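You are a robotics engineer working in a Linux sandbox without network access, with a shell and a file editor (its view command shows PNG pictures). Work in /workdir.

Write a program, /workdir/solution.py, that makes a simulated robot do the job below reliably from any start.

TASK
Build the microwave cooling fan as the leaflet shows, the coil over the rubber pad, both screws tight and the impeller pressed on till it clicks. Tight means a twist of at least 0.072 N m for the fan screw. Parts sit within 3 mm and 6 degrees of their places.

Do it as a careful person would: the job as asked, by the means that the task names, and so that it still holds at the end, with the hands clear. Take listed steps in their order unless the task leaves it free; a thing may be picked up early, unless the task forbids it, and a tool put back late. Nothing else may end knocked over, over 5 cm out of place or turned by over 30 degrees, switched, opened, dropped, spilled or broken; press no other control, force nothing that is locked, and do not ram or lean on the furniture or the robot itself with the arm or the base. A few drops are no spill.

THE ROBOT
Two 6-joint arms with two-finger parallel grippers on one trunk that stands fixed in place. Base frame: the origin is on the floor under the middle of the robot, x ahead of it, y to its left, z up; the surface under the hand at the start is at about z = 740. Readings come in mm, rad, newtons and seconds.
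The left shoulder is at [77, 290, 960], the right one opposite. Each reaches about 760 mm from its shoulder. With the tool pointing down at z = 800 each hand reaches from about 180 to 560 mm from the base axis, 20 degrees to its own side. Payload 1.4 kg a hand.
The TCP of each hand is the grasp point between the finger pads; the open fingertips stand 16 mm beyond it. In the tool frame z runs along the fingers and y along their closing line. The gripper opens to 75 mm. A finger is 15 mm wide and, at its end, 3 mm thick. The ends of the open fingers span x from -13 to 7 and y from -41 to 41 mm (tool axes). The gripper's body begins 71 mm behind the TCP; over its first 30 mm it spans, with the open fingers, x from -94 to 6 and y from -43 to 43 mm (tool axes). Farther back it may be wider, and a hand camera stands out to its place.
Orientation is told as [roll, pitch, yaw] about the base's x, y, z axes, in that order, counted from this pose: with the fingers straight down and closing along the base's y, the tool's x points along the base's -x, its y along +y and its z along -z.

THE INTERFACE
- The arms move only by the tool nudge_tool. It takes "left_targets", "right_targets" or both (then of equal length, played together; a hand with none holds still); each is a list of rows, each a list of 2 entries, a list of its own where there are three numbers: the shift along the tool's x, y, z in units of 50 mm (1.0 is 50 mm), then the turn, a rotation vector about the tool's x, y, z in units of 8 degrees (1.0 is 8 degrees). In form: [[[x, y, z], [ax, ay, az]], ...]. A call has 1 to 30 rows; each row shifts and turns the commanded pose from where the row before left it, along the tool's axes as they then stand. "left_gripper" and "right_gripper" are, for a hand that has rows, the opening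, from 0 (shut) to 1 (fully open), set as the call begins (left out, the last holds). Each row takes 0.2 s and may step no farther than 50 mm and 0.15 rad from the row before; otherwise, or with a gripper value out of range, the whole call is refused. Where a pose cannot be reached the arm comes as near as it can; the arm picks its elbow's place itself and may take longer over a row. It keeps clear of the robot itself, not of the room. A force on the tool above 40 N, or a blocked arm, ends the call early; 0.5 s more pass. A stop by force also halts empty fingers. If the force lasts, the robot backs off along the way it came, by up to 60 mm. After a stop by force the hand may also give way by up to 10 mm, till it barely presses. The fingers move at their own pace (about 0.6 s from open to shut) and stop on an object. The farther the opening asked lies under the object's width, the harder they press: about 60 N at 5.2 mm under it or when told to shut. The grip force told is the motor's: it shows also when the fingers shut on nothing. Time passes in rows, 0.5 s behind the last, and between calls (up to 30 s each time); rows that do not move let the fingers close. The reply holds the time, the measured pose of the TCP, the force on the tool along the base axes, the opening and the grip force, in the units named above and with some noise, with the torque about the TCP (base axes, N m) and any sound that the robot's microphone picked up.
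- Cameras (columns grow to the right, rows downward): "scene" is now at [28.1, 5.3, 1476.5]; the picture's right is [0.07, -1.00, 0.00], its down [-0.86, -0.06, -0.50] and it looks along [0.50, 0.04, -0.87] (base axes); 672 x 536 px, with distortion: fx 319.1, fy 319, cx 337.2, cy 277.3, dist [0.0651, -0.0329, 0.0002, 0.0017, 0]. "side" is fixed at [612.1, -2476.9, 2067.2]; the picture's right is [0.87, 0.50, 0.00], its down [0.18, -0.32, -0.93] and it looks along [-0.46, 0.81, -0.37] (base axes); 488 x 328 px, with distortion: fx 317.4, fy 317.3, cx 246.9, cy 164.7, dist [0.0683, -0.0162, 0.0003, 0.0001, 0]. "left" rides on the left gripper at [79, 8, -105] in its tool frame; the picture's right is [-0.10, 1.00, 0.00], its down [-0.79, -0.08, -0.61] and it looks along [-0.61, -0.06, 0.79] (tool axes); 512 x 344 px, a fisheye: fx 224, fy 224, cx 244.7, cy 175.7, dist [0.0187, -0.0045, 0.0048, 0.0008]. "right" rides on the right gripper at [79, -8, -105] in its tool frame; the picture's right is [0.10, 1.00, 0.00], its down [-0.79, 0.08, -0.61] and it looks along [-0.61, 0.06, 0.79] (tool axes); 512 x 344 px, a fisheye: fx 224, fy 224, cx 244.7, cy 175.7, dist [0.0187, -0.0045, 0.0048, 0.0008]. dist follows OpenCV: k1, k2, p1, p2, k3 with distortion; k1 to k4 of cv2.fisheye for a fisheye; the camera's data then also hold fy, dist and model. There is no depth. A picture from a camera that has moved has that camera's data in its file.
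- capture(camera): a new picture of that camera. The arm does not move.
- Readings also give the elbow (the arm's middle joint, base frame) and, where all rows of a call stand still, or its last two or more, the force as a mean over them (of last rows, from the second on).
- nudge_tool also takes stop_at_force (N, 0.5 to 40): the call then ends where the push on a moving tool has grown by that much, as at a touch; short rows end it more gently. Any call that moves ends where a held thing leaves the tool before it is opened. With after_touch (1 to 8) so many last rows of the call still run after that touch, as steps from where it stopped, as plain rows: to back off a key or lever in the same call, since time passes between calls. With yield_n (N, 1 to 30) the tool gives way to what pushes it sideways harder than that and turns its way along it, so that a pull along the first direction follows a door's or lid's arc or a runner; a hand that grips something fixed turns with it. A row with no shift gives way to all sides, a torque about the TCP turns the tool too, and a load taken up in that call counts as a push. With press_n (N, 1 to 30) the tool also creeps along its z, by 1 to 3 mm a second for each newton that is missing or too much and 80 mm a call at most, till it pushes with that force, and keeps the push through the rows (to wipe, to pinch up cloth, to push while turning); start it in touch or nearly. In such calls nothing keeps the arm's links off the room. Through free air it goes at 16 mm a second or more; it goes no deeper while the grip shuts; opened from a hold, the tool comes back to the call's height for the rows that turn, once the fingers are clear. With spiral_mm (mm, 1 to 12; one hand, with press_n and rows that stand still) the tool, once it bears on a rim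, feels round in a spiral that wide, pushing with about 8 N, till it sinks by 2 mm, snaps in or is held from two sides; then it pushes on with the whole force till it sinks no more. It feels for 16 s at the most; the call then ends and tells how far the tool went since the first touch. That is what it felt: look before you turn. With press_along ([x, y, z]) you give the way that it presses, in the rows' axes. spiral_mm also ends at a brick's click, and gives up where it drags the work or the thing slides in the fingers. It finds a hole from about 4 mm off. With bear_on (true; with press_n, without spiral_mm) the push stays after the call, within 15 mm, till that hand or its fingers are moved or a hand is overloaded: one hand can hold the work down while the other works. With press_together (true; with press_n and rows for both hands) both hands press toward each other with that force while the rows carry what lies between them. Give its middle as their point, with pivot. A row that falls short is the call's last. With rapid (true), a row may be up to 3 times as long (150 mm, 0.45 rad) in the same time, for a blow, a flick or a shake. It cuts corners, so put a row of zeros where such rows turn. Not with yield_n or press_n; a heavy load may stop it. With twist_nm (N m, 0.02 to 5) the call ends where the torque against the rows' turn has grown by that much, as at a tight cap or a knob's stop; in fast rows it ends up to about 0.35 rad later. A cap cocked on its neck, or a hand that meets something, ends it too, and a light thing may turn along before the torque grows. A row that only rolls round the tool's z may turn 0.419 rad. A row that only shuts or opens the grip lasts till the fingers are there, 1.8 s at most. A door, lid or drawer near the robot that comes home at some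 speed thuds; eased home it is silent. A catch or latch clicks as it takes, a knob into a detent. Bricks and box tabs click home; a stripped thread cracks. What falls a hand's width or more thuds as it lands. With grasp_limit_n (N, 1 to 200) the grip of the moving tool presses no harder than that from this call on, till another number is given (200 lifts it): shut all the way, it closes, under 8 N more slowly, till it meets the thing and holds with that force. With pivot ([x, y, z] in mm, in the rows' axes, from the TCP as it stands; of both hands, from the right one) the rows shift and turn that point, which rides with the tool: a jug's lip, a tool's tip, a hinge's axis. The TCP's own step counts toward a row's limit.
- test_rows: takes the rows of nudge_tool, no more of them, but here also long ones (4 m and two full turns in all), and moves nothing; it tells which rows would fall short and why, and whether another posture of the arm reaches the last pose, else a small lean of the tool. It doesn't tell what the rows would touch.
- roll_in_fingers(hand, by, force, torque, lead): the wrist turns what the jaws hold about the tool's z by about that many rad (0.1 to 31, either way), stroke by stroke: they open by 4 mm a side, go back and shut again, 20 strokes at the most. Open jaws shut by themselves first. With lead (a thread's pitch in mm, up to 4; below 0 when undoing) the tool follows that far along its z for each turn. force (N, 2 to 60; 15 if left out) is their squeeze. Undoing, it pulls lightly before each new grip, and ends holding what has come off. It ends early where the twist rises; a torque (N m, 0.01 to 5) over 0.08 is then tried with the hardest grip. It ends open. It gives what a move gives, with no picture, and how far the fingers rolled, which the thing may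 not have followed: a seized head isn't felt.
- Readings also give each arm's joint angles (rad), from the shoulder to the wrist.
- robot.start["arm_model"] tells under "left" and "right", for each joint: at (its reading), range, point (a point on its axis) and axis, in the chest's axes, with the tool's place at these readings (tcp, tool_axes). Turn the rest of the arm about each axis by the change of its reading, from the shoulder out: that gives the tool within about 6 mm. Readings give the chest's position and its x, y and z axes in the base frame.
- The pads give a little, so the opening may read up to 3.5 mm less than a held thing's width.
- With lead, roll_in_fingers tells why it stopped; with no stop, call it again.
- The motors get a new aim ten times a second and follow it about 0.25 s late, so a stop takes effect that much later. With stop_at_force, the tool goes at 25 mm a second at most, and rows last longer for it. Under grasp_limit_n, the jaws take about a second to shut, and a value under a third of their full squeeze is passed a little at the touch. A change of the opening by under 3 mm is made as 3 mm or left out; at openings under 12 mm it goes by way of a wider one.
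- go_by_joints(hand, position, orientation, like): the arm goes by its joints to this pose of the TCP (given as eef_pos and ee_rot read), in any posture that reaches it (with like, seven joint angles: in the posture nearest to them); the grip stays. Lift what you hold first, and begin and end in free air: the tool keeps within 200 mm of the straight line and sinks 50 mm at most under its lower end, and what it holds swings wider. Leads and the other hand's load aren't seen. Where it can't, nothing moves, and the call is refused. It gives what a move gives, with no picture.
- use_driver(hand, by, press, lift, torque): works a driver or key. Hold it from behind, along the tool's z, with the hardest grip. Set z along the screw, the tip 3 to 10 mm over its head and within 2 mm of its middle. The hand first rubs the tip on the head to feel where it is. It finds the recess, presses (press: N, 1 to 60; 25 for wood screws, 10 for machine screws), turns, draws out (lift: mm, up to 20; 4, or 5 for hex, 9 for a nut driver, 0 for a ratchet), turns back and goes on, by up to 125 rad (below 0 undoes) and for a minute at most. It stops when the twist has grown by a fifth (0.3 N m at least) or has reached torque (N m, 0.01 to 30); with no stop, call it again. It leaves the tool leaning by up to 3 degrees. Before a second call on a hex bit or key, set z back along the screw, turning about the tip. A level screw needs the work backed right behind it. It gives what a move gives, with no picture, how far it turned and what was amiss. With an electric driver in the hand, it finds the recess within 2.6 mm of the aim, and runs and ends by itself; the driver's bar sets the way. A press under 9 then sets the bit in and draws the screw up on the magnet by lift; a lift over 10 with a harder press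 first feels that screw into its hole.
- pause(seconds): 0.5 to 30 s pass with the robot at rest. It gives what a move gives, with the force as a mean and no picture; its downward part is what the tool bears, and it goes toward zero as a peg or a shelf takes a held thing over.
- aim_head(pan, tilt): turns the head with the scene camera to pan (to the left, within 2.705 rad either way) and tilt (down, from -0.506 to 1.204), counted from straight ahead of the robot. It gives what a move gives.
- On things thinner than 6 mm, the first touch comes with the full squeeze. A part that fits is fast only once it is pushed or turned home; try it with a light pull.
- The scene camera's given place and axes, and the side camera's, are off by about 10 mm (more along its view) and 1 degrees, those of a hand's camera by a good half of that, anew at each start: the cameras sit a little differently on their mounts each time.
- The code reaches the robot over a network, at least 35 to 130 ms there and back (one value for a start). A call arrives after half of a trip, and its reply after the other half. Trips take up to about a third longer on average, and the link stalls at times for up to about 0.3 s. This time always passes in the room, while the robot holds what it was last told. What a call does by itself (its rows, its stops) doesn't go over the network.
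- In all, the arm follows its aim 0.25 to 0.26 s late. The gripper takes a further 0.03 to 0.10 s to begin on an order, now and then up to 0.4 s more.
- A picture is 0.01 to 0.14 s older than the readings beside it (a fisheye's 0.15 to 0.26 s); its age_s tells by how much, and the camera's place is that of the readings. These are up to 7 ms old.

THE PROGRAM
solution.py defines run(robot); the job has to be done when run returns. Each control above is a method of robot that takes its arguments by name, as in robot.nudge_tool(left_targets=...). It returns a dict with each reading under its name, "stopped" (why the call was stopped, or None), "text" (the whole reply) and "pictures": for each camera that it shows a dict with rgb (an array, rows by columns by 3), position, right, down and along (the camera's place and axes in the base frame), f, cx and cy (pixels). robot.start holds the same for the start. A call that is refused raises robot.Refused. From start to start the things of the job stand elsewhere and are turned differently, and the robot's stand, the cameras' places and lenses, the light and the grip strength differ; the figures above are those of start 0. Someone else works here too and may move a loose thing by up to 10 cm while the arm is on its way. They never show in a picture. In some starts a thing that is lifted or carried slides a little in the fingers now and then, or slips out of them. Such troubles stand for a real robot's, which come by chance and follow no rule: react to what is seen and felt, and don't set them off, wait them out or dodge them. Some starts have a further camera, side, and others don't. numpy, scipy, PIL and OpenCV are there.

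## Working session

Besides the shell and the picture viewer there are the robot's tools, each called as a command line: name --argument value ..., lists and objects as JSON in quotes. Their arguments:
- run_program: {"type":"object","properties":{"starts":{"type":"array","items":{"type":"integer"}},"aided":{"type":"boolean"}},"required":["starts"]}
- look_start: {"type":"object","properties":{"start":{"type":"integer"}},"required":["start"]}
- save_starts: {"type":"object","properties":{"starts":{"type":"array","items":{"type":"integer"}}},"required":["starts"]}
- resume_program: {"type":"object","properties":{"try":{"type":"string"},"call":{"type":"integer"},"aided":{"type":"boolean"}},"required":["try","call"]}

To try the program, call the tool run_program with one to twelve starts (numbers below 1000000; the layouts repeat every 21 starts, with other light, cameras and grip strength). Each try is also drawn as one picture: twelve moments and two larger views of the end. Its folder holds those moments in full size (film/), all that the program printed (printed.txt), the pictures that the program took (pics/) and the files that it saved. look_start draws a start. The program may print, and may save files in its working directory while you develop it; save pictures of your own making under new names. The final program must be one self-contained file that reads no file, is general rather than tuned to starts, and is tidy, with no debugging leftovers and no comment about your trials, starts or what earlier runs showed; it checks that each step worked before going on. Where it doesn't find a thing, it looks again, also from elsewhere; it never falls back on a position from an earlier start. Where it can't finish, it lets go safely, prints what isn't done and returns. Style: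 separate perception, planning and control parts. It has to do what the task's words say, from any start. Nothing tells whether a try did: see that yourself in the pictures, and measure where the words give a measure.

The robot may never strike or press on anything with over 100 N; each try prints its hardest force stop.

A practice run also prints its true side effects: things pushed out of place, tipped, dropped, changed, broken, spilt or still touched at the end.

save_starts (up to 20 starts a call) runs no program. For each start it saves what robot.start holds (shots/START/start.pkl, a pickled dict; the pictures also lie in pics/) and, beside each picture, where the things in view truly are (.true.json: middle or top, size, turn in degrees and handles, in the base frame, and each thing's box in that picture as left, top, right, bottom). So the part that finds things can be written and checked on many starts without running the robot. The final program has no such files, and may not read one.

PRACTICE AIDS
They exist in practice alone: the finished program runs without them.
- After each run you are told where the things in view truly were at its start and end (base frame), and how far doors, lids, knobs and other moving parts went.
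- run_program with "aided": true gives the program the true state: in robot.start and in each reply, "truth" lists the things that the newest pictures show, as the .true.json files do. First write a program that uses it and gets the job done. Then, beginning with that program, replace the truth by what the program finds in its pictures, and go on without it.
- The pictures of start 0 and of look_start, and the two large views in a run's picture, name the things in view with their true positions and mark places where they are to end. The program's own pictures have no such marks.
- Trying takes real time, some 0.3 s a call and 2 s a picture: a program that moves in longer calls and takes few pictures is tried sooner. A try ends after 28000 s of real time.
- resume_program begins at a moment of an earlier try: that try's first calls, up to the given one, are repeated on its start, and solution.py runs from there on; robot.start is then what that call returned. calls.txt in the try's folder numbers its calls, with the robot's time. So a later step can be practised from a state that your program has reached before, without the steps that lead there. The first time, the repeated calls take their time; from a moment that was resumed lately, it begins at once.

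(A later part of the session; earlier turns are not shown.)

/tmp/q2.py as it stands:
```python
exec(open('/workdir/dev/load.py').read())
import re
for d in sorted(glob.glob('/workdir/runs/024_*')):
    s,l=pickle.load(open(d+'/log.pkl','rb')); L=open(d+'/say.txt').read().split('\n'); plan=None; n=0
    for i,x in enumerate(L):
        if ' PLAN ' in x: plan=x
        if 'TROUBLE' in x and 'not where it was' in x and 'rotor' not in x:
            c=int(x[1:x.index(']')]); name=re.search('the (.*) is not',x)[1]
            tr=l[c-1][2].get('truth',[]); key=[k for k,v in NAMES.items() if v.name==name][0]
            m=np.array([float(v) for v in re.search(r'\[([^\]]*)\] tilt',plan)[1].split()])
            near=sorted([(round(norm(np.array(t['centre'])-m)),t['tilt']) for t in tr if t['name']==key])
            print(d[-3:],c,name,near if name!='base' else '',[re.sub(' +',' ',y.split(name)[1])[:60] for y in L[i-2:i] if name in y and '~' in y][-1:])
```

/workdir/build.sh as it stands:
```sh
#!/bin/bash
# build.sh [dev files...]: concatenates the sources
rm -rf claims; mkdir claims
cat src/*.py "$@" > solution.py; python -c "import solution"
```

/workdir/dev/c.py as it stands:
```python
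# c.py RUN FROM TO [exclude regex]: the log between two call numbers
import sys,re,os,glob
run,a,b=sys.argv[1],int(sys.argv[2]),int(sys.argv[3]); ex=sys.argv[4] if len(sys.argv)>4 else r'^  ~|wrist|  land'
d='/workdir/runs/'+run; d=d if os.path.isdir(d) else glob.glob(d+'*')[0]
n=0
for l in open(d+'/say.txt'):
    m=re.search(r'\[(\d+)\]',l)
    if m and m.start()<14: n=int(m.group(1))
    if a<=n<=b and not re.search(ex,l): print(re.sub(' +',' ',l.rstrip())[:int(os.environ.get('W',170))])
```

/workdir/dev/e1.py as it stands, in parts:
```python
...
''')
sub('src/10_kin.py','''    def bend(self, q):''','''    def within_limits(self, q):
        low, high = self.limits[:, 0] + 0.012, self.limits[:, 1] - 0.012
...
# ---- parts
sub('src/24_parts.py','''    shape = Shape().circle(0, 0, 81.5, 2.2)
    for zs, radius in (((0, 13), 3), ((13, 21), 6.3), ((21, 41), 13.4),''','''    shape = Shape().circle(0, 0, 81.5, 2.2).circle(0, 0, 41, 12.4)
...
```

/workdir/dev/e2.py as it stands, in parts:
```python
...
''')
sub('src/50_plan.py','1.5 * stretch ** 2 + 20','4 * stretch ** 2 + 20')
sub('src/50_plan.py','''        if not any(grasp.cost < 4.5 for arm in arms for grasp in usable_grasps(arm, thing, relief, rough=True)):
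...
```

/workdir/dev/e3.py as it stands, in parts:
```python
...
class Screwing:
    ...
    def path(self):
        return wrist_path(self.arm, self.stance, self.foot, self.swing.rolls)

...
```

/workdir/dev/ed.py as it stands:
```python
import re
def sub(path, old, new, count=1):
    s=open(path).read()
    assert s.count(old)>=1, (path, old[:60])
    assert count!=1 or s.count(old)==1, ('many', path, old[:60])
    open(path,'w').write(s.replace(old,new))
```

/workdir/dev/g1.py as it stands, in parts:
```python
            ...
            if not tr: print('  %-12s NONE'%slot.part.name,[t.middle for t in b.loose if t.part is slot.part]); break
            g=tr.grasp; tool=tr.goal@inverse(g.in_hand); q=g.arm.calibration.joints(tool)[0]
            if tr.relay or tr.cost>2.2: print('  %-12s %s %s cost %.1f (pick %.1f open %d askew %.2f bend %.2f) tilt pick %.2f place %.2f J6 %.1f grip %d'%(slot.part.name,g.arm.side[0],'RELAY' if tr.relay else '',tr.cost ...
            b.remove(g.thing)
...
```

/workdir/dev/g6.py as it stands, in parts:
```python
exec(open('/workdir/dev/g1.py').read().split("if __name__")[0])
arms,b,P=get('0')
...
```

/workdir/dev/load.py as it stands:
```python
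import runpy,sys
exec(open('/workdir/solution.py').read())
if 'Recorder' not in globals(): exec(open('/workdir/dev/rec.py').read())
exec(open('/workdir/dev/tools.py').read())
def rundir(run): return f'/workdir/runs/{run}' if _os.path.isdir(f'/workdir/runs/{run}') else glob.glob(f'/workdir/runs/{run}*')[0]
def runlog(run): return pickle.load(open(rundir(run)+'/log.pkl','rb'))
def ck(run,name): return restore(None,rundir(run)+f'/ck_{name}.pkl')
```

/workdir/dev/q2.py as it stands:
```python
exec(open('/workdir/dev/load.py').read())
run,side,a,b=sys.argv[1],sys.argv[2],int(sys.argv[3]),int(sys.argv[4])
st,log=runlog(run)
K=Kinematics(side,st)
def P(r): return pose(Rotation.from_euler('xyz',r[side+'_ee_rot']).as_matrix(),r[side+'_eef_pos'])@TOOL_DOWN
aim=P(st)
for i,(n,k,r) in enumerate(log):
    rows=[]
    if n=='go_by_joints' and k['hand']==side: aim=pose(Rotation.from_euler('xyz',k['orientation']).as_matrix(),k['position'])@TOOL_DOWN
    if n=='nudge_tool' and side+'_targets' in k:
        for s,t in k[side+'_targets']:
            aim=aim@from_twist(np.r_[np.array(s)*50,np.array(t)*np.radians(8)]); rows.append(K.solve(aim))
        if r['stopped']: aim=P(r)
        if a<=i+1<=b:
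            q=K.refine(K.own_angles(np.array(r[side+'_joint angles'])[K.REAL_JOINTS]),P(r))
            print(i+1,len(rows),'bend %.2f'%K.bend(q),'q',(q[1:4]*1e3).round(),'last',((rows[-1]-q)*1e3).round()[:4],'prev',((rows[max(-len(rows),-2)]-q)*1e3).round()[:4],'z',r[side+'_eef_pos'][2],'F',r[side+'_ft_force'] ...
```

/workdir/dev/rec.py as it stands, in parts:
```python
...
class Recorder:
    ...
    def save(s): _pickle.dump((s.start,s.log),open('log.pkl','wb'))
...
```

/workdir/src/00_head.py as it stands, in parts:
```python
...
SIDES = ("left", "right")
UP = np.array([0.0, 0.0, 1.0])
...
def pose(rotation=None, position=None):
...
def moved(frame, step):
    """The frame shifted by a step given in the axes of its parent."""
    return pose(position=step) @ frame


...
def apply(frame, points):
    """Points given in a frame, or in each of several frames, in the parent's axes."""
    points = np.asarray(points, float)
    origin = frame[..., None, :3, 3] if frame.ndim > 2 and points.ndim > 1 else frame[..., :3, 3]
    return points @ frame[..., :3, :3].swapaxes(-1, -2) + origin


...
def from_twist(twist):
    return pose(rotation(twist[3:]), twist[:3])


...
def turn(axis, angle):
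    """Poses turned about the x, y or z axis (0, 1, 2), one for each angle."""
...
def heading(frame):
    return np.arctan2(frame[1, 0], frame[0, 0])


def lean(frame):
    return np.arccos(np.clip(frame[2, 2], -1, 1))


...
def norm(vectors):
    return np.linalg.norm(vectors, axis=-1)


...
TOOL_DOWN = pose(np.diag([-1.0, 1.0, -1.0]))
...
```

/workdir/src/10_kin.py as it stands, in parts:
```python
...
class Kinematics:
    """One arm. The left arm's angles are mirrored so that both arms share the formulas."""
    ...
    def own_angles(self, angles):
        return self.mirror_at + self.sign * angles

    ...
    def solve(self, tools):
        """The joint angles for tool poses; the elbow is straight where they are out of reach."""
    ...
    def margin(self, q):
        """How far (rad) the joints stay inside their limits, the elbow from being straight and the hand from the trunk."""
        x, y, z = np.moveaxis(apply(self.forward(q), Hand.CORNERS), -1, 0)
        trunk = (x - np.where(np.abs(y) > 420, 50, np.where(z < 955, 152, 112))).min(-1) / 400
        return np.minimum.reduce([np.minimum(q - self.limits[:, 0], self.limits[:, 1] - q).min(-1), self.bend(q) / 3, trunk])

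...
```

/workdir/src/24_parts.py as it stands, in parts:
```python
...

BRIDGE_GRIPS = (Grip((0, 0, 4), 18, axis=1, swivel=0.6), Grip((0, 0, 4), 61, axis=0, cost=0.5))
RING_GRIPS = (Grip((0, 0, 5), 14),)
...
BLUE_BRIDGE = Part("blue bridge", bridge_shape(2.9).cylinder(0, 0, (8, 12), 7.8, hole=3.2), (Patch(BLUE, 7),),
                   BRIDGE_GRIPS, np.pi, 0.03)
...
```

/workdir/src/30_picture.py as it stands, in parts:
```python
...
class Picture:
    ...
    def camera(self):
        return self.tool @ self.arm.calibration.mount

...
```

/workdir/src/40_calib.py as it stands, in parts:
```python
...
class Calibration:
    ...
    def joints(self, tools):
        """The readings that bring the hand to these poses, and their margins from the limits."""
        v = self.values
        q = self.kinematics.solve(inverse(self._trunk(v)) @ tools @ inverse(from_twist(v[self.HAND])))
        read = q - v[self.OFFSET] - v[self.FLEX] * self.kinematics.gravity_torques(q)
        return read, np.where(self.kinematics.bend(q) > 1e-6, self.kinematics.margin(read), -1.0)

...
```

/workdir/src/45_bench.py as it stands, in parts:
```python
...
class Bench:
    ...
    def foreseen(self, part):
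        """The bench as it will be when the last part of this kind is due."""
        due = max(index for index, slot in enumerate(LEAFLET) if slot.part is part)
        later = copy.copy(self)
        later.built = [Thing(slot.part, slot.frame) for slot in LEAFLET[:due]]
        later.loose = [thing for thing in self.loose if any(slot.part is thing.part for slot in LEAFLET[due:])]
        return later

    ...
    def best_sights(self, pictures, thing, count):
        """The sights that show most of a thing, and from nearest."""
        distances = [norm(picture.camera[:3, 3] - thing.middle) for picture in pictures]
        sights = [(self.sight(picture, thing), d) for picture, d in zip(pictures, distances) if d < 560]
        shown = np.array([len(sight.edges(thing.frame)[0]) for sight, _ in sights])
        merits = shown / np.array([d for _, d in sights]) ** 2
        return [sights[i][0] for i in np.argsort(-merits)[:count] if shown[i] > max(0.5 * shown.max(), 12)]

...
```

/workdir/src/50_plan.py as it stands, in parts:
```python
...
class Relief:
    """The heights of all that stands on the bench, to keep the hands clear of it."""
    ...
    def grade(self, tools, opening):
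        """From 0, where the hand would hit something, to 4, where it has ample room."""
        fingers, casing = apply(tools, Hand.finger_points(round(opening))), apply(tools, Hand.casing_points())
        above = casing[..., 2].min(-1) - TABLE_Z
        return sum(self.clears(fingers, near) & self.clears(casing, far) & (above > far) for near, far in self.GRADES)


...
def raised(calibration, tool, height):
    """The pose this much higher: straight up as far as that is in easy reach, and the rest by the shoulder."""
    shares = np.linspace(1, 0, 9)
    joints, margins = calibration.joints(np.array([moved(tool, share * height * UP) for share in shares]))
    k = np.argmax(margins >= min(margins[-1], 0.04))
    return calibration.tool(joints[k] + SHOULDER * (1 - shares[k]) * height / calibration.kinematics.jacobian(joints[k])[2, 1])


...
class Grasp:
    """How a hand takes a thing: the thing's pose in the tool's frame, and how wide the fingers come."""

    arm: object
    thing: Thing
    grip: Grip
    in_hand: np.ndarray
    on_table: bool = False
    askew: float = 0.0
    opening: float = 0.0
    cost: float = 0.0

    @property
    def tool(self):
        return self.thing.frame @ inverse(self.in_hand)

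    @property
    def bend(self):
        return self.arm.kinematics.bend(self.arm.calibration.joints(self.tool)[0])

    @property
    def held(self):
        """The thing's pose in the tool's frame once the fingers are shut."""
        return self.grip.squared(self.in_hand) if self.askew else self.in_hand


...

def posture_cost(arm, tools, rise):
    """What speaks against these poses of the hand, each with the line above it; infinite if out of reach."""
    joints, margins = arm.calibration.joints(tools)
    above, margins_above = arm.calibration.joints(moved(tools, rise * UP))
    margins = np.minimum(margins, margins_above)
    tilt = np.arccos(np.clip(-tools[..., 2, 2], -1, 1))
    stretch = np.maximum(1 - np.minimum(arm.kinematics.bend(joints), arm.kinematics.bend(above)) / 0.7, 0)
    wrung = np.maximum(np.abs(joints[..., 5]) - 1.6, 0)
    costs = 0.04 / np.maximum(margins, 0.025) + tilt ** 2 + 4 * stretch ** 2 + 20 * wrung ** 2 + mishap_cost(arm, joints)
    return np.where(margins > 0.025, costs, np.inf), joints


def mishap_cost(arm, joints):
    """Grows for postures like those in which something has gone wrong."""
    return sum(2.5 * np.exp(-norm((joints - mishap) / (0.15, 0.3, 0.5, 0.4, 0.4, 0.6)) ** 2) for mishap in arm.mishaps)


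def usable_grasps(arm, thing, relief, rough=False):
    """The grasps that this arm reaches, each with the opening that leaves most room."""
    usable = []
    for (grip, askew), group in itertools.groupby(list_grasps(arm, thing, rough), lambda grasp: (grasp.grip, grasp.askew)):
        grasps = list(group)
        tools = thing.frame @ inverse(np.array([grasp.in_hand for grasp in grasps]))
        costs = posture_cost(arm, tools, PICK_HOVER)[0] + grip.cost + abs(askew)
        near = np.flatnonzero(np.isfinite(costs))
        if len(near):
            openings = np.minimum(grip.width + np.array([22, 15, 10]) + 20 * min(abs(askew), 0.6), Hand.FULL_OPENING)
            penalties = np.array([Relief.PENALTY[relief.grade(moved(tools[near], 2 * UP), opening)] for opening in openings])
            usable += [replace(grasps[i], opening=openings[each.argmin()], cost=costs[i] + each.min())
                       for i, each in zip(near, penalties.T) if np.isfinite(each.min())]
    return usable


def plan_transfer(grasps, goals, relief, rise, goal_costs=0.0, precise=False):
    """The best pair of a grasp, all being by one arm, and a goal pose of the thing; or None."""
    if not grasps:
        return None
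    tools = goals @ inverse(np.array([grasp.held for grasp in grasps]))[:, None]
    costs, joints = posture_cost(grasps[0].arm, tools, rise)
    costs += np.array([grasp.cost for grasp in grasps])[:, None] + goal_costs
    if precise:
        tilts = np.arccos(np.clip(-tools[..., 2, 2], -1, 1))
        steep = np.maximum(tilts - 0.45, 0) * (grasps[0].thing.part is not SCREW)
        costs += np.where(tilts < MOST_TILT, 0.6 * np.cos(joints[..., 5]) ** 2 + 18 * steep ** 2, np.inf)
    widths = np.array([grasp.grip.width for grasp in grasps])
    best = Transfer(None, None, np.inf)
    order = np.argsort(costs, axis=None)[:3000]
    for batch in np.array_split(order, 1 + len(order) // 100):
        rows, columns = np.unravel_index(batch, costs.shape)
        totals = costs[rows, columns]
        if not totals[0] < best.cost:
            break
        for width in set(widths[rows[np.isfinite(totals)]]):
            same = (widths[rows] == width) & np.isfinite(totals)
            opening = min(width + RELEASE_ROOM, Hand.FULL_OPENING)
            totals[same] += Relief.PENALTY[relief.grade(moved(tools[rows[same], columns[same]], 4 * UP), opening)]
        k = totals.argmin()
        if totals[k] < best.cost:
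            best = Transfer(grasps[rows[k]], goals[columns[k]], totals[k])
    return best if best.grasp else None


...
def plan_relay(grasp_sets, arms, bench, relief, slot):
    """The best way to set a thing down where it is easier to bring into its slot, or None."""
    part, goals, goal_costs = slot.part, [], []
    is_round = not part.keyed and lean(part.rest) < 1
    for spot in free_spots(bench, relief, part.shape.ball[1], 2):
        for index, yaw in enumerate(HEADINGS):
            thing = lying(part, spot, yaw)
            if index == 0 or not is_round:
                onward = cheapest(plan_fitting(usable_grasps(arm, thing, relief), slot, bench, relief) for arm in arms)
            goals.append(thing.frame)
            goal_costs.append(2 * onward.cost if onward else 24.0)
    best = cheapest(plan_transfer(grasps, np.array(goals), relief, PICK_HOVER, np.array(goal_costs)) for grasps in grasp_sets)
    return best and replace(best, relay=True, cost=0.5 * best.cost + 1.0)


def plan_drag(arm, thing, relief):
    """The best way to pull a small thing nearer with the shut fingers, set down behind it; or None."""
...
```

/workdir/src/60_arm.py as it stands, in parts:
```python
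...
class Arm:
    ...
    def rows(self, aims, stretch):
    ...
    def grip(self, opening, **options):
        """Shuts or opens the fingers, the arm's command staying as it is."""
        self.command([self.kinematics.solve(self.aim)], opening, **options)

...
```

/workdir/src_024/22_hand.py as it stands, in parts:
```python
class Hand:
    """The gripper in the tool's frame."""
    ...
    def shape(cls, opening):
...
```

```bash
cd /workdir; cat > dev/u5.py <<'E'
exec(open('/workdir/dev/load.py').read())
R=[]
for d in sorted(glob.glob('/workdir/runs/02[45]_*')):
    try: st,log=pickle.load(open(d+'/log.pkl','rb'))
    except Exception: continue
    for side in SIDES:
        K=Kinematics(side,st)
        P=lambda r: pose(Rotation.from_euler('xyz',r[side+'_ee_rot']).as_matrix(),r[side+'_eef_pos'])@TOOL_DOWN
        aim=P(st)
        for i,(n,k,r) in enumerate(log):
            if n=='go_by_joints' and k['hand']==side: aim=pose(Rotation.from_euler('xyz',k['orientation']).as_matrix(),k['position'])@TOOL_DOWN
            if n=='nudge_tool' and side+'_targets' in k:
                A=[]
                for s,t in k[side+'_targets']: aim=aim@from_twist(np.r_[np.array(s)*50,np.array(t)*np.radians(8)]); A.append(aim)
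                if r['stopped']: aim=P(r); continue
                q=K.own_angles(np.array(r[side+'_joint angles'])[K.REAL_JOINTS]); c=K.solve(np.array(A))
                if K.bend(q)<0.9 and r[side+'_eef_pos'][2]>765: R.append(np.r_[K.bend(c[-1]),K.bend(q),K.bend(c).min(),(c[-1]-q)*1e3,q,int(d[-3:]),i+1,'out of reach' in r['text']])
R=np.array(R); np.save('/tmp/u5.npy',R)
for lo,hi in zip([0,.15,.2,.25,.3,.35,.4,.45,.5,.6,.7],[.15,.2,.25,.3,.35,.4,.45,.5,.6,.7,.9]):
    m=(R[:,0]>=lo)&(R[:,0]<hi)
    if m.any(): print(lo,m.sum(),'runs',len(set(R[m,15])),'J2',np.percentile(R[m,4],[3,25,50,75,97]).round(),'J3',np.percentile(R[m,5],[3,25,50,75,97]).round(),'J4',np.percentile(R[m,6],[3,50,97]).round())
m=(R[:,0]<.5)
for s in sorted(set(R[m,15])):
    k=m&(R[:,15]==s); print(int(s),k.sum(),'bend %.2f-%.2f'%(R[k,1].min(),R[k,1].max()),'rms',np.sqrt((R[k,4:7]**2).mean(0)).round(),'J2',R[k,10].mean().round(2),'J5',R[k,13].mean().round(2))
E
python dev/u5.py
```

```text
0.2 6 runs 4 J2 [-31.  -9.   1.   9.  14.] J3 [-34. -24. -22. -18.  29.] J4 [-8.  4.  8.]
0.25 12 runs 7 J2 [-13.   1.  16.  28.  52.] J3 [-65. -50. -29. -17.   2.] J4 [-11.  14.  39.]
0.3 43 runs 12 J2 [-28. -12.  -0.   8.  72.] J3 [-122.  -31.   -4.    3.   16.] J4 [-24.   1.  64.]
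0.35 31 runs 12 J2 [-35. -14.  -5.   2.  25.] J3 [-26.  -7.   2.  11.  39.] J4 [-21.   1.  18.]
0.4 49 runs 14 J2 [-20. -11.  -5.   3.  35.] J3 [-29.  -8.   4.  13.  36.] J4 [-26.  -1.  16.]
0.45 62 runs 15 J2 [-26.  -7.  -0.   6.  21.] J3 [-76. -21.  -4.   8.  34.] J4 [-24.   2.  25.]
0.5 382 runs 17 J2 [-16.  -5.  -2.   4.  54.] J3 [-32.  -9.   0.   6.  23.] J4 [-29.   1.  29.]
0.6 742 runs 19 J2 [-17.  -6.  -3.   2.  51.] J3 [-23. -10.  -6.   1.  17.] J4 [-20.   2.  36.]
0.7 1631 runs 19 J2 [-21.  -5.  -1.   5.  59.] J3 [-21.  -9.  -4.   3.  19.] J4 [-25.   2.  28.]
210 23 bend 0.21-0.48 rms [12. 21. 14.] J2 1.28 J5 1.3
211 14 bend 0.33-0.53 rms [ 7. 10. 10.] J2 1.09 J5 1.54
213 13 bend 0.37-0.50 rms [ 7. 20.  8.] J2 1.17 J5 1.85
215 6 bend 0.37-0.49 rms [23. 26. 23.] J2 1.16 J5 1.74
218 2 bend 0.35-0.46 rms [4. 6. 7.] J2 0.91 J5 1.97
219 10 bend 0.38-0.58 rms [43. 83. 39.] J2 1.04 J5 1.39
220 27 bend 0.26-0.50 rms [15. 14. 12.] J2 1.32 J5 1.53
226 24 bend 0.26-0.52 rms [20. 31. 16.] J2 1.16 J5 1.86
233 29 bend 0.30-0.51 rms [23. 27. 19.] J2 1.29 J5 1.23
235 12 bend 0.37-0.49 rms [20. 22. 10.] J2 1.24 J5 1.68
237 6 bend 0.30-0.46 rms [24. 25. 16.] J2 1.23 J5 1.41
238 2 bend 0.31-0.33 rms [20. 23. 15.] J2 1.05 J5 1.25
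242 1 bend 0.45-0.45 rms [5. 2. 7.] J2 0.78 J5 1.61
243 6 bend 0.27-0.47 rms [16. 21. 17.] J2 1.04 J5 1.76
244 1 bend 0.46-0.46 rms [13. 24. 17.] J2 0.98 J5 1.24
245 6 bend 0.36-0.51 rms [13. 31. 14.] J2 1.08 J5 1.89
246 10 bend 0.30-0.49 rms [11. 13.  9.] J2 1.02 J5 1.77
248 11 bend 0.34-0.51 rms [11. 12.  9.] J2 1.07 J5 1.58
```

```bash
cd /workdir; python - <<'E'
import sys; sys.path.insert(0,'dev')
from ed import sub
f='src/10_kin.py'
sub(f,'''self.bend(q) / 3, trunk])''','''(self.bend(q) - 0.2) / 3, trunk])''')
f='src/50_plan.py'
sub(f,'min(margins[-1], 0.04))','min(margins[-1], 0.07))')
E
./build.sh dev/rec.py; cat > dev/u6.py <<'E'
exec(open('/workdir/dev/load.py').read())
c=ck('025_start233','0'); b=c.bench
t=[t for t in b.loose if t.part is BLUE_BRIDGE][0]; print(t.middle,heading(t.frame))
for d in (0,1):
    if d: t.frame=moved(t.frame,(15.7,0,0))@turn(2,0.09)
    for name,B in (('now',b),('later',b.foreseen(t.part))):
        relief=B.relief(t,lenient=True)
        for a in c.arms:
            G=sorted(usable_grasps(a,t,relief,True),key=lambda g:g.cost)[:2]
            print(d,name,a.side,[('%.1f b%.2f t%.2f w%d ask%.2f'%(g.cost,g.bend,np.pi-lean(g.tool),g.grip.width,g.askew)) for g in G])
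    print([ (x:=plan_drag(a,t,b.relief(t,True))) and x.cost for a in c.arms])
P=c.pictures
S=b.best_sights(P,t,6); print([(norm(s.camera[:3,3]-t.middle).round(),s.picture.arm.side) for s in S])
H=b.relief().heights; im=cv2.applyColorMap(np.clip((H-740)*2.5,0,255).astype(np.uint8),cv2.COLORMAP_JET); cv2.imwrite('/workdir/v/a.png',cv2.resize(im[::-1,::-1],None,fx=1.6,fy=1.6))
E
rm -f v/a.png; python dev/u6.py
```

```text
[626.65 -98.15 746.78] 1.8782005649926297
0 now left []
0 now right ['5.3 b0.33 t0.60 w18 ask-0.50', '7.4 b0.43 t0.70 w18 ask-0.50']
0 later left []
0 later right ['5.3 b0.33 t0.60 w18 ask-0.50', '7.4 b0.43 t0.70 w18 ask-0.50']
[None, None]
1 now left []
1 now right []
1 later left []
1 later right []
[None, None]
[(np.float64(289.0), 'left'), (np.float64(339.0), 'left'), (np.float64(357.0), 'right'), (np.float64(360.0), 'right'), (np.float64(388.0), 'left'), (np.float64(403.0), 'right')]
```

View /workdir/v/a.png

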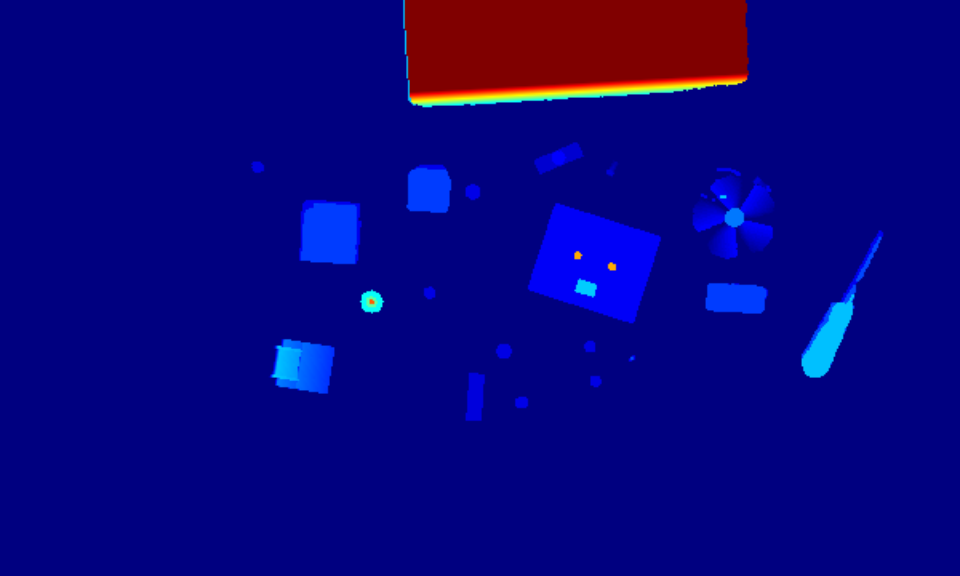

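```bash
cd /workdir; cat > dev/u6.py <<'E'
exec(open('/workdir/dev/load.py').read())
c=ck('025_start233','0'); b=c.bench
t=[t for t in b.loose if t.part is BLUE_BRIDGE][0]; print(t.middle,heading(t.frame))
BLUE_BRIDGE.grips=(replace(BRIDGE_GRIPS[0],swivel=1.3),BRIDGE_GRIPS[1])
t.frame=moved(t.frame,(15.7,0,0))@turn(2,0.09); F=t.frame
def best(B,n=2):
    relief=B.relief(t,lenient=True)
    return [(a.side[0],'%.1f b%.2f t%.2f w%d ask%.2f J6 %.1f'%(g.cost,g.bend,np.pi-lean(g.tool),g.grip.width,g.askew,a.calibration.joints(g.tool)[0][5])) for a in c.arms for g in sorted(usable_grasps(a,t,relief,True),key=lambda g:g.cost)[:n]]
print('now',best(b,4)); print('later',best(b.foreseen(t.part),4))
for d in ((-20,0),(-25,20),(-30,45),(-40,60),(0,45)):
    t.frame=moved(F,(*d,0)); print(d,best(b.foreseen(t.part),1))
E
python dev/u6.py; sed -n 1,69p src/22_hand.py
```

```text
[626.65 -98.15 746.78] 1.8782005649926297
now [('r', '2.0 b0.60 t0.70 w18 ask-1.00 J6 -0.6'), ('r', '2.7 b0.43 t0.70 w18 ask0.75 J6 0.7'), ('r', '2.9 b0.71 t0.70 w18 ask1.00 J6 0.5'), ('r', '4.0 b0.43 t0.80 w18 ask-0.75 J6 -0.9')]
later [('r', '2.0 b0.60 t0.70 w18 ask-1.00 J6 -0.6'), ('r', '2.7 b0.43 t0.70 w18 ask0.75 J6 0.7'), ('r', '4.0 b0.43 t0.80 w18 ask-0.75 J6 -0.9'), ('r', '4.8 b0.73 t0.76 w18 ask-1.00 J6 -0.6')]
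(-20, 0) [('r', '1.8 b0.68 t0.70 w18 ask0.75 J6 0.7')]
(-25, 20) [('l', '3.6 b0.42 t0.80 w18 ask0.50 J6 0.1'), ('r', '1.7 b0.60 t0.70 w18 ask0.75 J6 0.8')]
(-30, 45) [('l', '1.9 b0.56 t0.76 w18 ask0.50 J6 0.1'), ('r', '1.7 b0.76 t0.70 w18 ask1.00 J6 0.5')]
(-40, 60) [('l', '1.4 b0.61 t0.70 w18 ask0.50 J6 0.1'), ('r', '1.7 b0.77 t0.70 w18 ask1.00 J6 0.6')]
(0, 45) [('r', '3.0 b0.42 t0.70 w18 ask1.00 J6 0.5')]

class Hand:
    """The gripper in the tool's frame."""

    TIP = 16.0
    FRONT = 6.5
    BACK = -4.2
    SKIN = 1.0
    PAD = np.array([0.0, 0.0, 12.0])
    FULL_OPENING = 75.0
    # Up the finger: z, its thickness, the x of its back edge and how far its inner face recedes.
    PROFILE = np.array([[TIP, 2.65, BACK, 0.0], [4.0, 4.75, -15.5, 0.0], [-12.0, 7.55, -30.0, 0.9],
                        [-29.0, 14.6, -45.2, 1.9], [-50.0, 23.2, -64.0, 3.0], [-58.0, 24.5, -72.0, 3.0]])
    CASING = [((-94, 7), (-45, 45), (-101, -70)), ((-78, -10), (-34, 34), (-235, -101)), ((-76, 7), (-45, 45), (-70, -57)),
              ((55, 102), (-31, 31), (-142, -90)), ((-10, 75), (-22, 22), (-150, -122))]
    CORNERS = np.array([corner for extent in CASING for corner in itertools.product(*extent)], float)

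    @classmethod
    def finger(cls, opening, side, levels):
        """Corners of one finger, four at each of the chosen levels of the profile."""
        return np.array([[(x, side * (opening / 2 + y), z) for x, y in
                          ((cls.FRONT, gap), (cls.FRONT, thick), (back, thick), (back, gap))]
                         for z, thick, back, gap in cls.PROFILE[levels]])

    @classmethod
    @lru_cache(maxsize=64)
    def shape(cls, opening):
        shape = Shape()
        for side in (-1, 1):
            corners = cls.finger(opening, side, slice(None))
            shape.block(corners[:3].reshape(-1, 3)).block(corners[2:].reshape(-1, 3))
            shape.line(corners[0, 0], *corners[:5, 1])
            if opening > 30:
                shape.line(corners[0, 0], *corners[:4, 3])
        wide = max(45, opening / 2 + 25)
        shape.block(list(itertools.product((-94, 7), (-wide, wide), (-72, -57))))
        shape.block(list(itertools.product((-12, 7), (-opening / 2 - 1, opening / 2 + 1), (-57, -45))))
        for extent in cls.CASING[:2]:
            shape.block(list(itertools.product(*extent)))
        return shape

    @classmethod
    @lru_cache(maxsize=64)
    def finger_points(cls, opening):
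        """Points all over the fingers, densest at their ends."""
        points = []
        for side in (-1, 1):
            corners = cls.finger(opening, side, slice(None))
            for z in np.r_[16:-12:-4, -12:-60:-7.5]:
                ring = np.apply_along_axis(lambda c: np.interp(-z, -cls.PROFILE[:, 0], c), 0, corners)
                spacing = 4 + (cls.TIP - z) / 14
                points += [ring, *(between(a, b, spacing) for a, b in zip(ring, np.roll(ring, 1, 0)))]
        return np.vstack(points)

    @classmethod
    @lru_cache(maxsize=1)
    def casing_points(cls):
        points = []
        for extent in cls.CASING:
            grid = np.meshgrid(*(np.linspace(a, b, 2 + int((b - a) / 16)) for a, b in extent), indexing="ij")
            grid = np.stack(grid, -1).reshape(-1, 3)
            points.append(grid[(grid[..., None] == extent).any((1, 2))])
        return np.vstack(points)

    @classmethod
    def lowest(cls, tools, opening):
        """The height of the lowest corner of the fingertips."""
        corners = np.vstack([cls.finger(opening, side, [0])[0] for side in (-1, 1)]) + (0, 0, cls.SKIN)
        return apply(tools, corners)[..., 2].min(-1)
```

```bash
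cd /workdir; python - <<'E'
import sys; sys.path.insert(0,'dev')
from ed import sub
sub('src/24_parts.py','swivel=0.6','swivel=1.0')
f='src/50_plan.py'
sub(f,'''            openings = np.minimum(grip.width + np.array([22, 15, 10]) + 20 * min(abs(askew), 0.6), Hand.FULL_OPENING)
''','''            openings = np.minimum(grasps[0].span + np.array([22, 15, 10]), Hand.FULL_OPENING)
''')
sub(f,'''    @property
    def held(self):''','''    @property
    def span(self):
        """How wide the thing is between the open fingers."""
        points = apply(self.in_hand, self.thing.part.shape.skin)
        return 2 * np.abs(points[np.abs(points[:, 0]) < 10, 1]).max() if self.askew else self.grip.width

    @property
    def held(self):''')
sub(f,'''def posture_cost(arm, tools, rise):
    """What speaks against these poses of the hand, each with the line above it; infinite if out of reach."""''','''def posture_cost(arm, tools, rise, precise=False):
    """What speaks against these poses of the hand, each with the line above it; infinite if out of reach."""''')
sub(f,'''    costs = 0.04 / np.maximum(margins, 0.025) + tilt ** 2 + 4 * stretch ** 2 + 20 * wrung ** 2 + mishap_cost(arm, joints)
''','''    costs = 0.04 / np.maximum(margins, 0.025) + tilt ** 2 + (16 if precise else 4) * stretch ** 2 + 20 * wrung ** 2 + mishap_cost(arm, joints)
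''')
sub(f,'''    costs, joints = posture_cost(grasps[0].arm, tools, rise)''','''    costs, joints = posture_cost(grasps[0].arm, tools, rise, precise)''')
sub(f,'''            totals[same] += Relief.PENALTY[relief.grade(moved(tools[rows[same], columns[same]], 4 * UP), opening)]''','''            grades = relief.grade(moved(tools[rows[same], columns[same]], 4 * UP), opening)
            totals[same] += Relief.PENALTY[grades] * (0.6 if precise else 1)''')
sub('dev/g1.py',"J6 %.1f grip %d'%(","J6 %.1f bend %.2f grip %d'%(")
sub('dev/g1.py',"q[5],g.grip.width","q[5],g.arm.kinematics.bend(g.arm.calibration.joints(moved(tool,(b.top+20-slot.seat)*UP))[0]),g.grip.width")
sub('dev/g1.py',"if tr.relay or tr.cost>2.2:","if tr.cost>3.0:")
E
./build.sh dev/rec.py; ls runs | grep "^016" | tr '\n' ' '; (python dev/g1.py 0 1 2 3 4 5 6 7 8 9 10 > /tmp/g1a.txt 2>&1 &  python dev/g1.py 11 12 13 14 15 16 17 18 19 20 025_start233 025_start249 > /tmp/g1b.txt 2>&1; wait); cat /tmp/g1a.txt /tmp/g1b.txt | sed 's/  */ /g' | grep -v cpu | cut -c1-150
```

```text
016_start0 016_start1 016_start10 016_start2 016_start3 016_start4 016_start5 016_start6 016_start7 016_start8 016_start9 LAYOUT 0 [537.87 -89.96] 1.54
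 DRAG grommet left [710.75 142.21 745.24] -0.153274804357323
 DRAG screw right [672.86 -52.39 743.58] 1.7886217669315556
 grommet l RELAY cost 3.0 (pick 1.0 open 40 askew -0.00 bend 0.80) tilt pick -0.70 place -0.70 J6 1.1 bend 1.67 grip 18 [667. 153.] [407. 81.]
 screw r RELAY cost 5.4 (pick 5.2 open 39 askew 0.75 bend 0.47) tilt pick -0.60 place -0.60 J6 -2.3 bend 0.99 grip 8 [631. -69.] [335. 6.]
LAYOUT 1 [460.4 -32.69] -1.58
LAYOUT 2 [ 507.9 -142.7] 1.26
 screw r RELAY cost 3.6 (pick 1.5 open 39 askew 0.75 bend 0.69) tilt pick -0.70 place -0.70 J6 -2.3 bend 1.05 grip 8 [618. -80.] [387. -99.]
LAYOUT 3 [462.87 10.46] -1.81
 screw r RELAY cost 3.1 (pick 1.2 open 39 askew 0.75 bend 0.73) tilt pick -0.50 place -0.50 J6 -1.2 bend 0.88 grip 8 [596. -86.] [371. 113.]
LAYOUT 4 [448.61 -94.7 ] -2.43
LAYOUT 5 [367.87 -45.46] 0.92
LAYOUT 6 [522.02 28.56] -0.45
 DRAG collar left [691.37 45.81 744.71] 1.7125226228541002
 grommet l cost 3.2 (pick 0.9 open 40 askew -0.00 bend 0.60) tilt pick -0.70 place -0.70 J6 0.9 bend 0.72 grip 18 [688. 172.] [541. 16.]
 stator l RELAY cost 3.3 (pick 0.2 open 75 askew -0.00 bend 0.92) tilt pick 0.01 place -0.05 J6 1.2 bend 1.48 grip 59 [488. 420.] [382. 115.]
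 spacer l RELAY cost 3.5 (pick 1.2 open 36 askew -0.00 bend 0.63) tilt pick -0.70 place -0.70 J6 1.3 bend 1.81 grip 14 [698. 323.] [349. 99.]
 collar l RELAY cost 3.3 (pick 1.1 open 36 askew -0.00 bend 0.72) tilt pick -0.76 place -0.76 J6 1.4 bend 1.85 grip 14 [650. 63.] [349. 109.]
LAYOUT 7 [ 472.25 -107.94] 1.65
LAYOUT 8 [503.59 81.34] 1.84
 DRAG blue bridge right [653.39 -20.86 746.32] -0.05790774805876642
 screw l RELAY cost 3.4 (pick 1.7 open 41 askew -1.00 bend 0.82) tilt pick -0.70 place -0.70 J6 2.6 bend 1.12 grip 8 [638. 102.] [361. 101.]
LAYOUT 9 [454.66 35.4 ] -1.47
 screw r RELAY cost 3.5 (pick 1.9 open 41 askew 1.00 bend 0.62) tilt pick -0.70 place -0.70 J6 -2.5 bend 0.66 grip 8 [637. -34.] [335. 6.]
LAYOUT 10 [475.83 -31.57] -1.61
 DRAG grommet left [734.85 177.26 744.81] 0.10565970559828741
Traceback (most recent call last):
 File "/workdir/dev/g1.py", line 14, in <module>
 arms,b,P=get(k); t0=time.process_time(); print('LAYOUT',k,b.base.frame[:2,3],'%.2f'%heading(b.base.frame))
 ~~~^^^
 File "/workdir/dev/g1.py", line 6, in get
 arms,b,T=ck(f'016_start{k}','bench'); A,P,_=ck(f'016_start{k}','survey')
 ~~^^^^^^^^^^^^^^^^^^^^^^^^^
 File "<string>", line 7, in ck
 File "<string>", line 5, in rundir
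IndexError: list index out of range
```

```bash
cd /workdir; sed -i 's/cost=0.5 \* best.cost + 1.0)/cost=0.5 * best.cost + 0.7)/' src/50_plan.py; sed -i 's/tool=tr.goal@inverse(g.in_hand)/tool=tr.goal@inverse(g.held)/' dev/g1.py; ./build.sh dev/rec.py; (python dev/g1.py 025_start242 025_start243 025_start244 025_start246 025_start235 > /tmp/g1a.txt 2>&1 &  python dev/g1.py 024_start226 025_start248 025_start233 025_start249 025_start237 025_start238 > /tmp/g1b.txt 2>&1; wait); cat /tmp/g1a.txt /tmp/g1b.txt | sed 's/  */ /g' | grep -v cpu | cut -c1-150;  grep "PLAN\|TROUBLE\|stopped in" runs/025_start244/say.txt | sed 's/  */ /g' | cut -c1-150 | tail -16
```

```text
LAYOUT 025_start242 [335.04 107.5 ] 0.09
 spacer l RELAY cost 3.0 (pick 2.5 open 36 askew -0.00 bend 1.88) tilt pick 0.70 place 0.70 J6 1.6 bend 1.29 grip 14 [190. 206.] [447. 19.]
LAYOUT 025_start243 [535.71 29.03] 1.58
LAYOUT 025_start244 [447.68 118.32] 2.60
LAYOUT 025_start246 [ 409.49 -198.99] 1.56
LAYOUT 025_start235 [449.91 -91.91] -2.42
LAYOUT 024_start226 [507.64 8.26] 2.81
LAYOUT 025_start248 [462.85 103.95] 0.06
 screw l RELAY cost 3.1 (pick 0.9 open 37 askew -0.50 bend 0.82) tilt pick -0.40 place -0.40 J6 0.6 bend 1.28 grip 8 [590. 157.] [ 307. -114.]
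LAYOUT 025_start233 [ 510.83 -142.92] 1.26
 screw r RELAY cost 4.7 (pick 1.7 open 41 askew 1.25 bend 0.85) tilt pick -0.50 place -0.50 J6 1.5 bend 1.41 grip 8 [ 616. -312.] [403. -73.]
LAYOUT 025_start249 [551.38 12.47] 3.14
 stator l RELAY cost 4.8 (pick 0.1 open 75 askew -0.00 bend 1.46) tilt pick -0.10 place -0.13 J6 -0.6 bend 1.20 grip 59 [432. 243.] [447. 132.]
 stator l cost 4.0 (pick 2.5 open 75 askew -0.00 bend 1.61) tilt pick -0.61 place -0.60 J6 -0.5 bend 0.67 grip 67 [435. 129.] [551. 15.]
LAYOUT 025_start237 [524.65 33.09] -0.44
 DRAG collar left [694.06 51.54 745.74] 1.1611091076553133
 grommet l RELAY cost 3.0 (pick 0.9 open 40 askew -0.00 bend 0.61) tilt pick -0.70 place -0.70 J6 0.2 bend 1.42 grip 18 [690. 178.] [447. -55.]
 stator l cost 3.2 (pick 2.3 open 75 askew -0.00 bend 1.49) tilt pick -0.40 place -0.42 J6 -0.1 bend 0.76 grip 67 [494. 427.] [523. 31.]
 spacer l RELAY cost 3.7 (pick 1.2 open 36 askew -0.00 bend 0.62) tilt pick -0.70 place -0.70 J6 1.4 bend 1.83 grip 14 [700. 329.] [351. 109.]
LAYOUT 025_start238 [ 473.63 -105.61] 1.65
[411] PLAN screw right relay screw cost 2.6 [438.26 -36.94 743.58] tilt 0.00 0.00 J6 -1.3 -1.6 bend 1.04 1.13 grip 8.6
[426] PLAN screw right cost 1.9 [441.86 -37.62 743.58] tilt 0.60 0.78 J6 -1.4 -0.7 bend 1.08 0.95 grip 8.6
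[449] PLAN screw right relay screw cost 2.7 [ 648.94 -192.07 743.58] tilt 0.60 0.60 J6 0.5 -1.4 bend 0.79 1.57 grip 8.6
[451] PLAN screw right relay screw cost 2.9 [ 647.94 -190.07 743.58] tilt 0.60 0.60 J6 0.5 -1.3 bend 0.71 1.57 grip 8.6
[466] PLAN screw right cost 1.6 [338.45 -1.21 743.58] tilt 0.60 0.78 J6 -0.8 0.9 bend 0.80 0.89 grip 8.6
[468] PLAN screw right relay screw cost 2.4 [330.45 5.04 743.58] tilt 0.00 0.00 J6 -0.9 1.4 bend 1.33 1.02 grip 8.6
[483] PLAN screw right cost 1.5 [441.55 -37.08 743.58] tilt 0.60 0.78 J6 -1.4 0.9 bend 1.08 0.89 grip 8.6
[507] PLAN collar left cost 0.6 [328.27 228.79 744.61] tilt 0.10 0.10 J6 1.3 1.6 bend 2.06 1.23 grip 14
[535] PLAN impeller right cost 1.9 [605.07 -55.81 753.69] tilt 0.60 0.60 J6 0.2 0.6 bend 0.86 0.77 grip 22.6
 >> [557] nudge_tool stops so far: 2, the hardest at 40 N | stopped in row 5 (right hand): the arm was blocked; the commanded pose is now the measured
[557] TROUBLE the right arm was stopped: stopped in row 5 (right hand): the arm was blocked; the commanded pose is now the measured one
[566] PLAN impeller left cost 0.2 [359.29 -14.33 753. ] tilt 0.00 0.00 J6 0.7 1.6 bend 1.01 1.17 grip 22.6
 >> [589] nudge_tool stops so far: 3, the hardest at 40 N | stopped in row 5 (left hand): the arm was blocked; the commanded pose is now the measured 
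[589] TROUBLE the left arm was stopped: stopped in row 5 (left hand): the arm was blocked; the commanded pose is now the measured one
[598] PLAN impeller left cost 0.2 [444.39 215.76 753. ] tilt 0.10 0.10 J6 1.5 1.6 bend 1.49 1.15 grip 22.6
[600] TROUBLE the impeller is not where it was
```

```bash
cd /workdir; grep -n "TROUBLE\|stopped in" runs/025_start244/say.txt | sed 's/  */ /g' | cut -c1-150 | head -5; W=160 python dev/c.py 025_start244 318 362 'wrist|>>.*hardest at 40 N$|^  ~ ....* (base|built)' | head -50
```

```text
39:[96] TROUBLE the grommet is not where it was
148: >> [191] nudge_tool stops so far: 1, the hardest at 40 N | stopped in row 4 (left hand): the force on the tool passed its limit at 40 N (the read
149:[191] TROUBLE the left arm was stopped: stopped in row 4 (left hand): the force on the tool passed its limit at 40 N (the readings are from after 
450:[339] TROUBLE the blue bridge does not go home
844: >> [557] nudge_tool stops so far: 2, the hardest at 40 N | stopped in row 5 (right hand): the arm was blocked; the commanded pose is now the meas
 [318] trim miss 0.12 probe 0.0 dip depth -2.6 [-0.9 -0.1]
 [319] rub depth -2.5 [-1.54 0.12]
 ~ [320] held blue bridge q0.59 n133 d [ 0. -0. -0.] [0 3 1] [ 2.46 0.12 16.27]
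 [320] look: off entry [-1.59 0.79 2.92] turn [-3. -5. 9.] open 17.4
 land [322] [ 0.25 0.08 -1.28] bend 1.08
 ~ [323] held blue bridge q0.56 n131 d [-0.1 -0. -0.2] [ 0 -12 1] [ 0.7 -0.06 18.8 ]
 [323] look: off entry [-1.57 -0.79 3.76] turn [ 0. 26. -2.] open 17.4
 [327] trim miss 0.82 probe 0.0 dip depth 11.7 [2.19 0.59]
 ~ [328] held blue bridge q0.56 n131 d [-0. -0. -0.1] [ 0 -2 0] [ 0.69 -0.11 18.73]
 [328] look: off entry [ 1.62 0.54 -12.12] turn [ 7. -15. 26.] open 17.4
 [329] seat [ 1.83 -0.94 3.72] [-3.9, 2.7, 5.6]
 [331] seat [ 1.63 -1.07 3.73] [0.3, -0.9, 9.3]
 [333] seat [ 1.33 -1.34 3.99] [1.9, -0.7, 11.1]
 [335] seat [ 1.44 -1.29 3.67] [-1.0, 1.0, 14.6]
 ~ [339] held blue bridge q0.54 n141 d [ 0.1 -0. 0. ] [-1 10 -1] [ 0.75 -0.15 18.77]
 [339] look: off entry [ 1.24 -0.06 -27.6 ] turn [ -5. -16. 10.] open 17.4
[339] TROUBLE the blue bridge does not go home
 truth: base [441.0, 102.0, 776.0] 147.0 0 grommet(-23 -3 17 y-141 t0) spacer(23 -3 35 y25 t0) spacer(-23 -3 63 y-85 t0) grommet(23 -3 17 y-133 t0) spacer(-22 -
 ~ [343] held blue bridge q0.54 n130 d [-0. -0. -0.1] [-1 -1 2] [ 0.72 -0.17 18.63]
[347] PLAN blue bridge left cost 1.2 [336.38 2.61 746. ] tilt 0.10 0.10 J6 -1.0 1.5 bend 1.22 1.24 grip 61
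 ~ [349] resight blue bridge q0.77 n179 d [-0.9 1.5 -1.4] [ 2 -6 1] colour 0.43
 land [350] [-0.9 0.25 -0.1 ] bend 1.24
 ~ [351] resight blue bridge q0.75 n179 d [ 0.9 -0.1 -0.8] [ 2 -7 1] colour 0.51
 [354] contact above 2.4
 ~ [354] resight blue bridge q0.71 n179 d [ 2.6 0.7 -3.8] [ 0 -5 4] colour 0.53
 [354] in hand error [3.02 2.14 0.44]
 land [356] [-0.49 1.56 0.15] bend 1.26
 ~ [357] resight blue bridge q0.73 n179 d [ 1.9 0.7 -3.7] [ 2 -3 1] colour 0.53
 [360] contact above 0.3
 ~ [360] resight blue bridge q0.72 n179 d [ 2.4 0.3 -3.5] [-2 -2 -3] colour 0.52
 [360] in hand error [0.31 0.85 0.03]
 [361] closed 60.9 55.9 N [-0.24 0. 17.4 ]
 [362] lifted 60.9 55.8 N
```

```bash
cd /workdir; W=160 python dev/c.py 025_start244 178 200 '>>.*hardest at 40 N$|^  ~ ....* (base|built)' | head -30; python dev/q2.py 025_start244 left 186 192 | cut -c1-170; W=300 python dev/c.py 025_start244 300 317 'wrist|>>.*hardest at 40 N$|^  ~ ....* (base|built)' | cut -c1-150; grep "truth" runs/025_start244/say.txt | sed -n 12,14p | sed 's/  */ /g' | cut -c1-420
```

```text
 wrist [178] left [ 0. -3. -11.] short [0. 0.8 1. ] lead [ 6. 23. 15.] creep [-1.1 -0. -0. ] rest [-3. 1. 3.]
 [179] trim miss 0.49 probe 0.0 dip depth 10.1 [0.02 0.2 ]
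 ~ [180] held spacer q0.43 n43 d [ 0. -0. -0.] [0 0 0] [-1.2 -0.06 16.93]
 [180] look: off entry [ -0.16 0.62 -10.15] turn [ 10. -13. 12.] open 12.4
 [181] seat [-0.86 0.13 2.26] [1.3, 0.1, 6.2]
 ~ [182] held spacer q0.38 n43 d [-0.1 0. -0.6] [0 0 0] [-1.27 -0.03 16.29]
 [182] look: off entry [ -0.39 0.49 -39.42] turn [1. 0. 0.] open 12.4
 truth: base [441.0, 102.0, 776.0] 147.0 0 grommet(-23 -3 17 y-141 t0) spacer(-23 -3 35 y104 t0) bridge(0 -2 26 y-180 t0)
CHECKPOINT 4 call 186 t 326.0 cpu 26
[186] PLAN spacer left cost 0.6 [317.65 186.84 744.75] tilt 0.10 0.10 J6 -1.5 -1.6 bend 2.09 1.44 grip 14
 ~ [188] resight spacer q0.59 n74 d [ 1.4 -1.2 -0.1] [0 0 0] colour 0.64
 land [189] [-0.06 1.21 -0.66] bend 2.08
 ~ [190] resight spacer q0.56 n74 d [ 0.8 1.6 -0.1] [0 0 0] colour 0.72
 >> [191] nudge_tool stops so far: 1, the hardest at 40 N | stopped in row 4 (left hand): the force on the tool passed its limit at 40 N (the readings are from 
[191] TROUBLE the left arm was stopped: stopped in row 4 (left hand): the force on the tool passed its limit at 40 N (the readings are from after the stop); the
 truth: base [441.0, 102.0, 776.0] 147.0 0 grommet(-23 -3 17 y-141 t0) grommet(23 -3 17 y-133 t0) spacer(-23 -3 35 y104 t0) bridge(0 -2 26 y-180 t0)
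[194] PLAN spacer left cost 0.7 [319.81 187.21 744.75] tilt 0.20 0.20 J6 1.1 -1.5 bend 2.07 1.41 grip 14
 ~ [197] resight spacer q0.76 n74 d [-0.2 -2.5 -0.1] [0 0 0] colour 0.88
 land [198] [-1.02 0.92 0.57] bend 2.06
 ~ [199] resight spacer q0.50 n74 d [ 0.1 0.3 -0. ] [0 0 0] colour 0.88
 wrist [200] left [ 0. 3. 32.] short [0. 2.5 5.8] lead [ 6. 23. 15.] creep [ 1.8 -0.3 -0.4] rest [-1. 1. 3.]
187 12 bend 2.07 q [ 345. 2307.  504.] last [-3. -7. -9. 14.] prev [11. 16.  5. -6.] z 787.8 F [1.7, 0.1, -0.5] | 
189 7 bend 2.08 q [ 435. 2320.  384.] last [-3. -7. -2.  4.] prev [-14.  17.  11. -16.] z 762.5 F [0.5, -0.8, 0.2] | 
191 5 bend 2.08 q [ 455. 2319.  385.] last [ 0. 51.  8. -1.] prev [ 0. 51.  8. -1.] z 757.6 F [-0.6, 1.0, 2.3] | 
192 2 bend 2.08 q [ 454. 2319.  386.] last [-2. -4. -3.  4.] prev [-2. -2. -1.  1.] z 757.7 F [-1.5, -0.3, 0.8] | 
 ~ [300] held spacer q0.48 n43 d [-0. 0. -0.1] [0 0 0] [ 0.95 0.03 18.62]
 [300] look: off entry [ 0.33 -0.37 -13.36] turn [ 3. -3. 1.] open 12.4
 truth: base [441.0, 102.0, 776.0] 147.0 0 grommet(-23 -3 17 y-140 t0) spacer(22 -3 35 y25 t0) spacer(-23 -3 63 y-85 t0) grommet(23 -3 17 y-133 t0) sp
CHECKPOINT 9 call 304 t 499.1 cpu 32
[304] PLAN blue bridge left cost 0.9 [358.09 -17.26 747.41] tilt 0.10 0.10 J6 -0.9 0.1 bend 1.18 1.09 grip 18
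 ~ [306] resight blue bridge q0.68 n191 d [ 1.7 -0.2 -1.4] [-3 -1 34] colour 0.54
 land [307] [0.39 1.21 0.28] bend 1.19
 ~ [308] resight blue bridge q0.64 n191 d [ 0. -1.2 -1.2] [ 1 2 -4] colour 0.47
 [311] contact above 0.8
 ~ [311] resight blue bridge q0.65 n163 d [ 1.9 -0.1 -2.5] [-1 5 2] colour 0.50
 [311] in hand error [1.92 0.78 0.04]
 [312] closed 17.4 56.5 N [ 2.37 0. 16.23]
 [313] lifted 17.4 56.0 N
 ~ [315] held blue bridge q0.60 n131 d [ 0.1 0.1 -0.1] [ 1 26 7] [ 2.42 0.11 16.15]
 [315] look: off entry [ 1.32 -0.25 22.7 ] turn [ -2. -20. -4.] open 17.4
 land [316] [-0.61 0.03 -1.01] bend 1.05
 ~ [317] held blue bridge q0.56 n133 d [0. 0. 0.1] [0 2 2] [ 2.45 0.13 16.29]
 [317] look: off entry [-1.03 -0.06 3.33] turn [-2. 4. 2.] open 17.4
 truth: base [441.0, 102.0, 776.0] 147.0 0 grommet(-23 -3 17 y-140 t0) spacer(22 -3 35 y25 t0) spacer(-23 -3 63 y-85 t0) grommet(23 -3 17 y-133 t0) spacer(-22 -3 35 y104 t0) spacer(23 -3 63 y-68 t0) bridge(1 -3 26 y179 t0) rotor(1 -3 58 y-87 t0) stator(0 12 49 y0 t0)
 truth: base [441.0, 102.0, 776.0] 147.0 0 grommet(-23 -3 17 y-141 t0) spacer(23 -3 35 y25 t0) spacer(-23 -3 63 y-85 t0) grommet(23 -3 17 y-133 t0) spacer(-22 -3 35 y104 t0) spacer(23 -3 63 y-68 t0) bridge(1 -3 26 y179 t0) rotor(2 -3 59 y-87 t2) stator(0 12 49 y0 t0) bridge(2 -2 78 y-179 t1)
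 truth: base [441.0, 102.0, 776.0] 147.0 0 grommet(-23 -3 17 y-141 t0) spacer(-23 -3 63 y-84 t0) spacer(-22 -3 35 y103 t0) bridge(1 -3 26 y179 t0) rotor(1 -3 58 y-86 t0) stator(0 12 49 y0 t0) bridge(1 -3 74 y0 t0)
```

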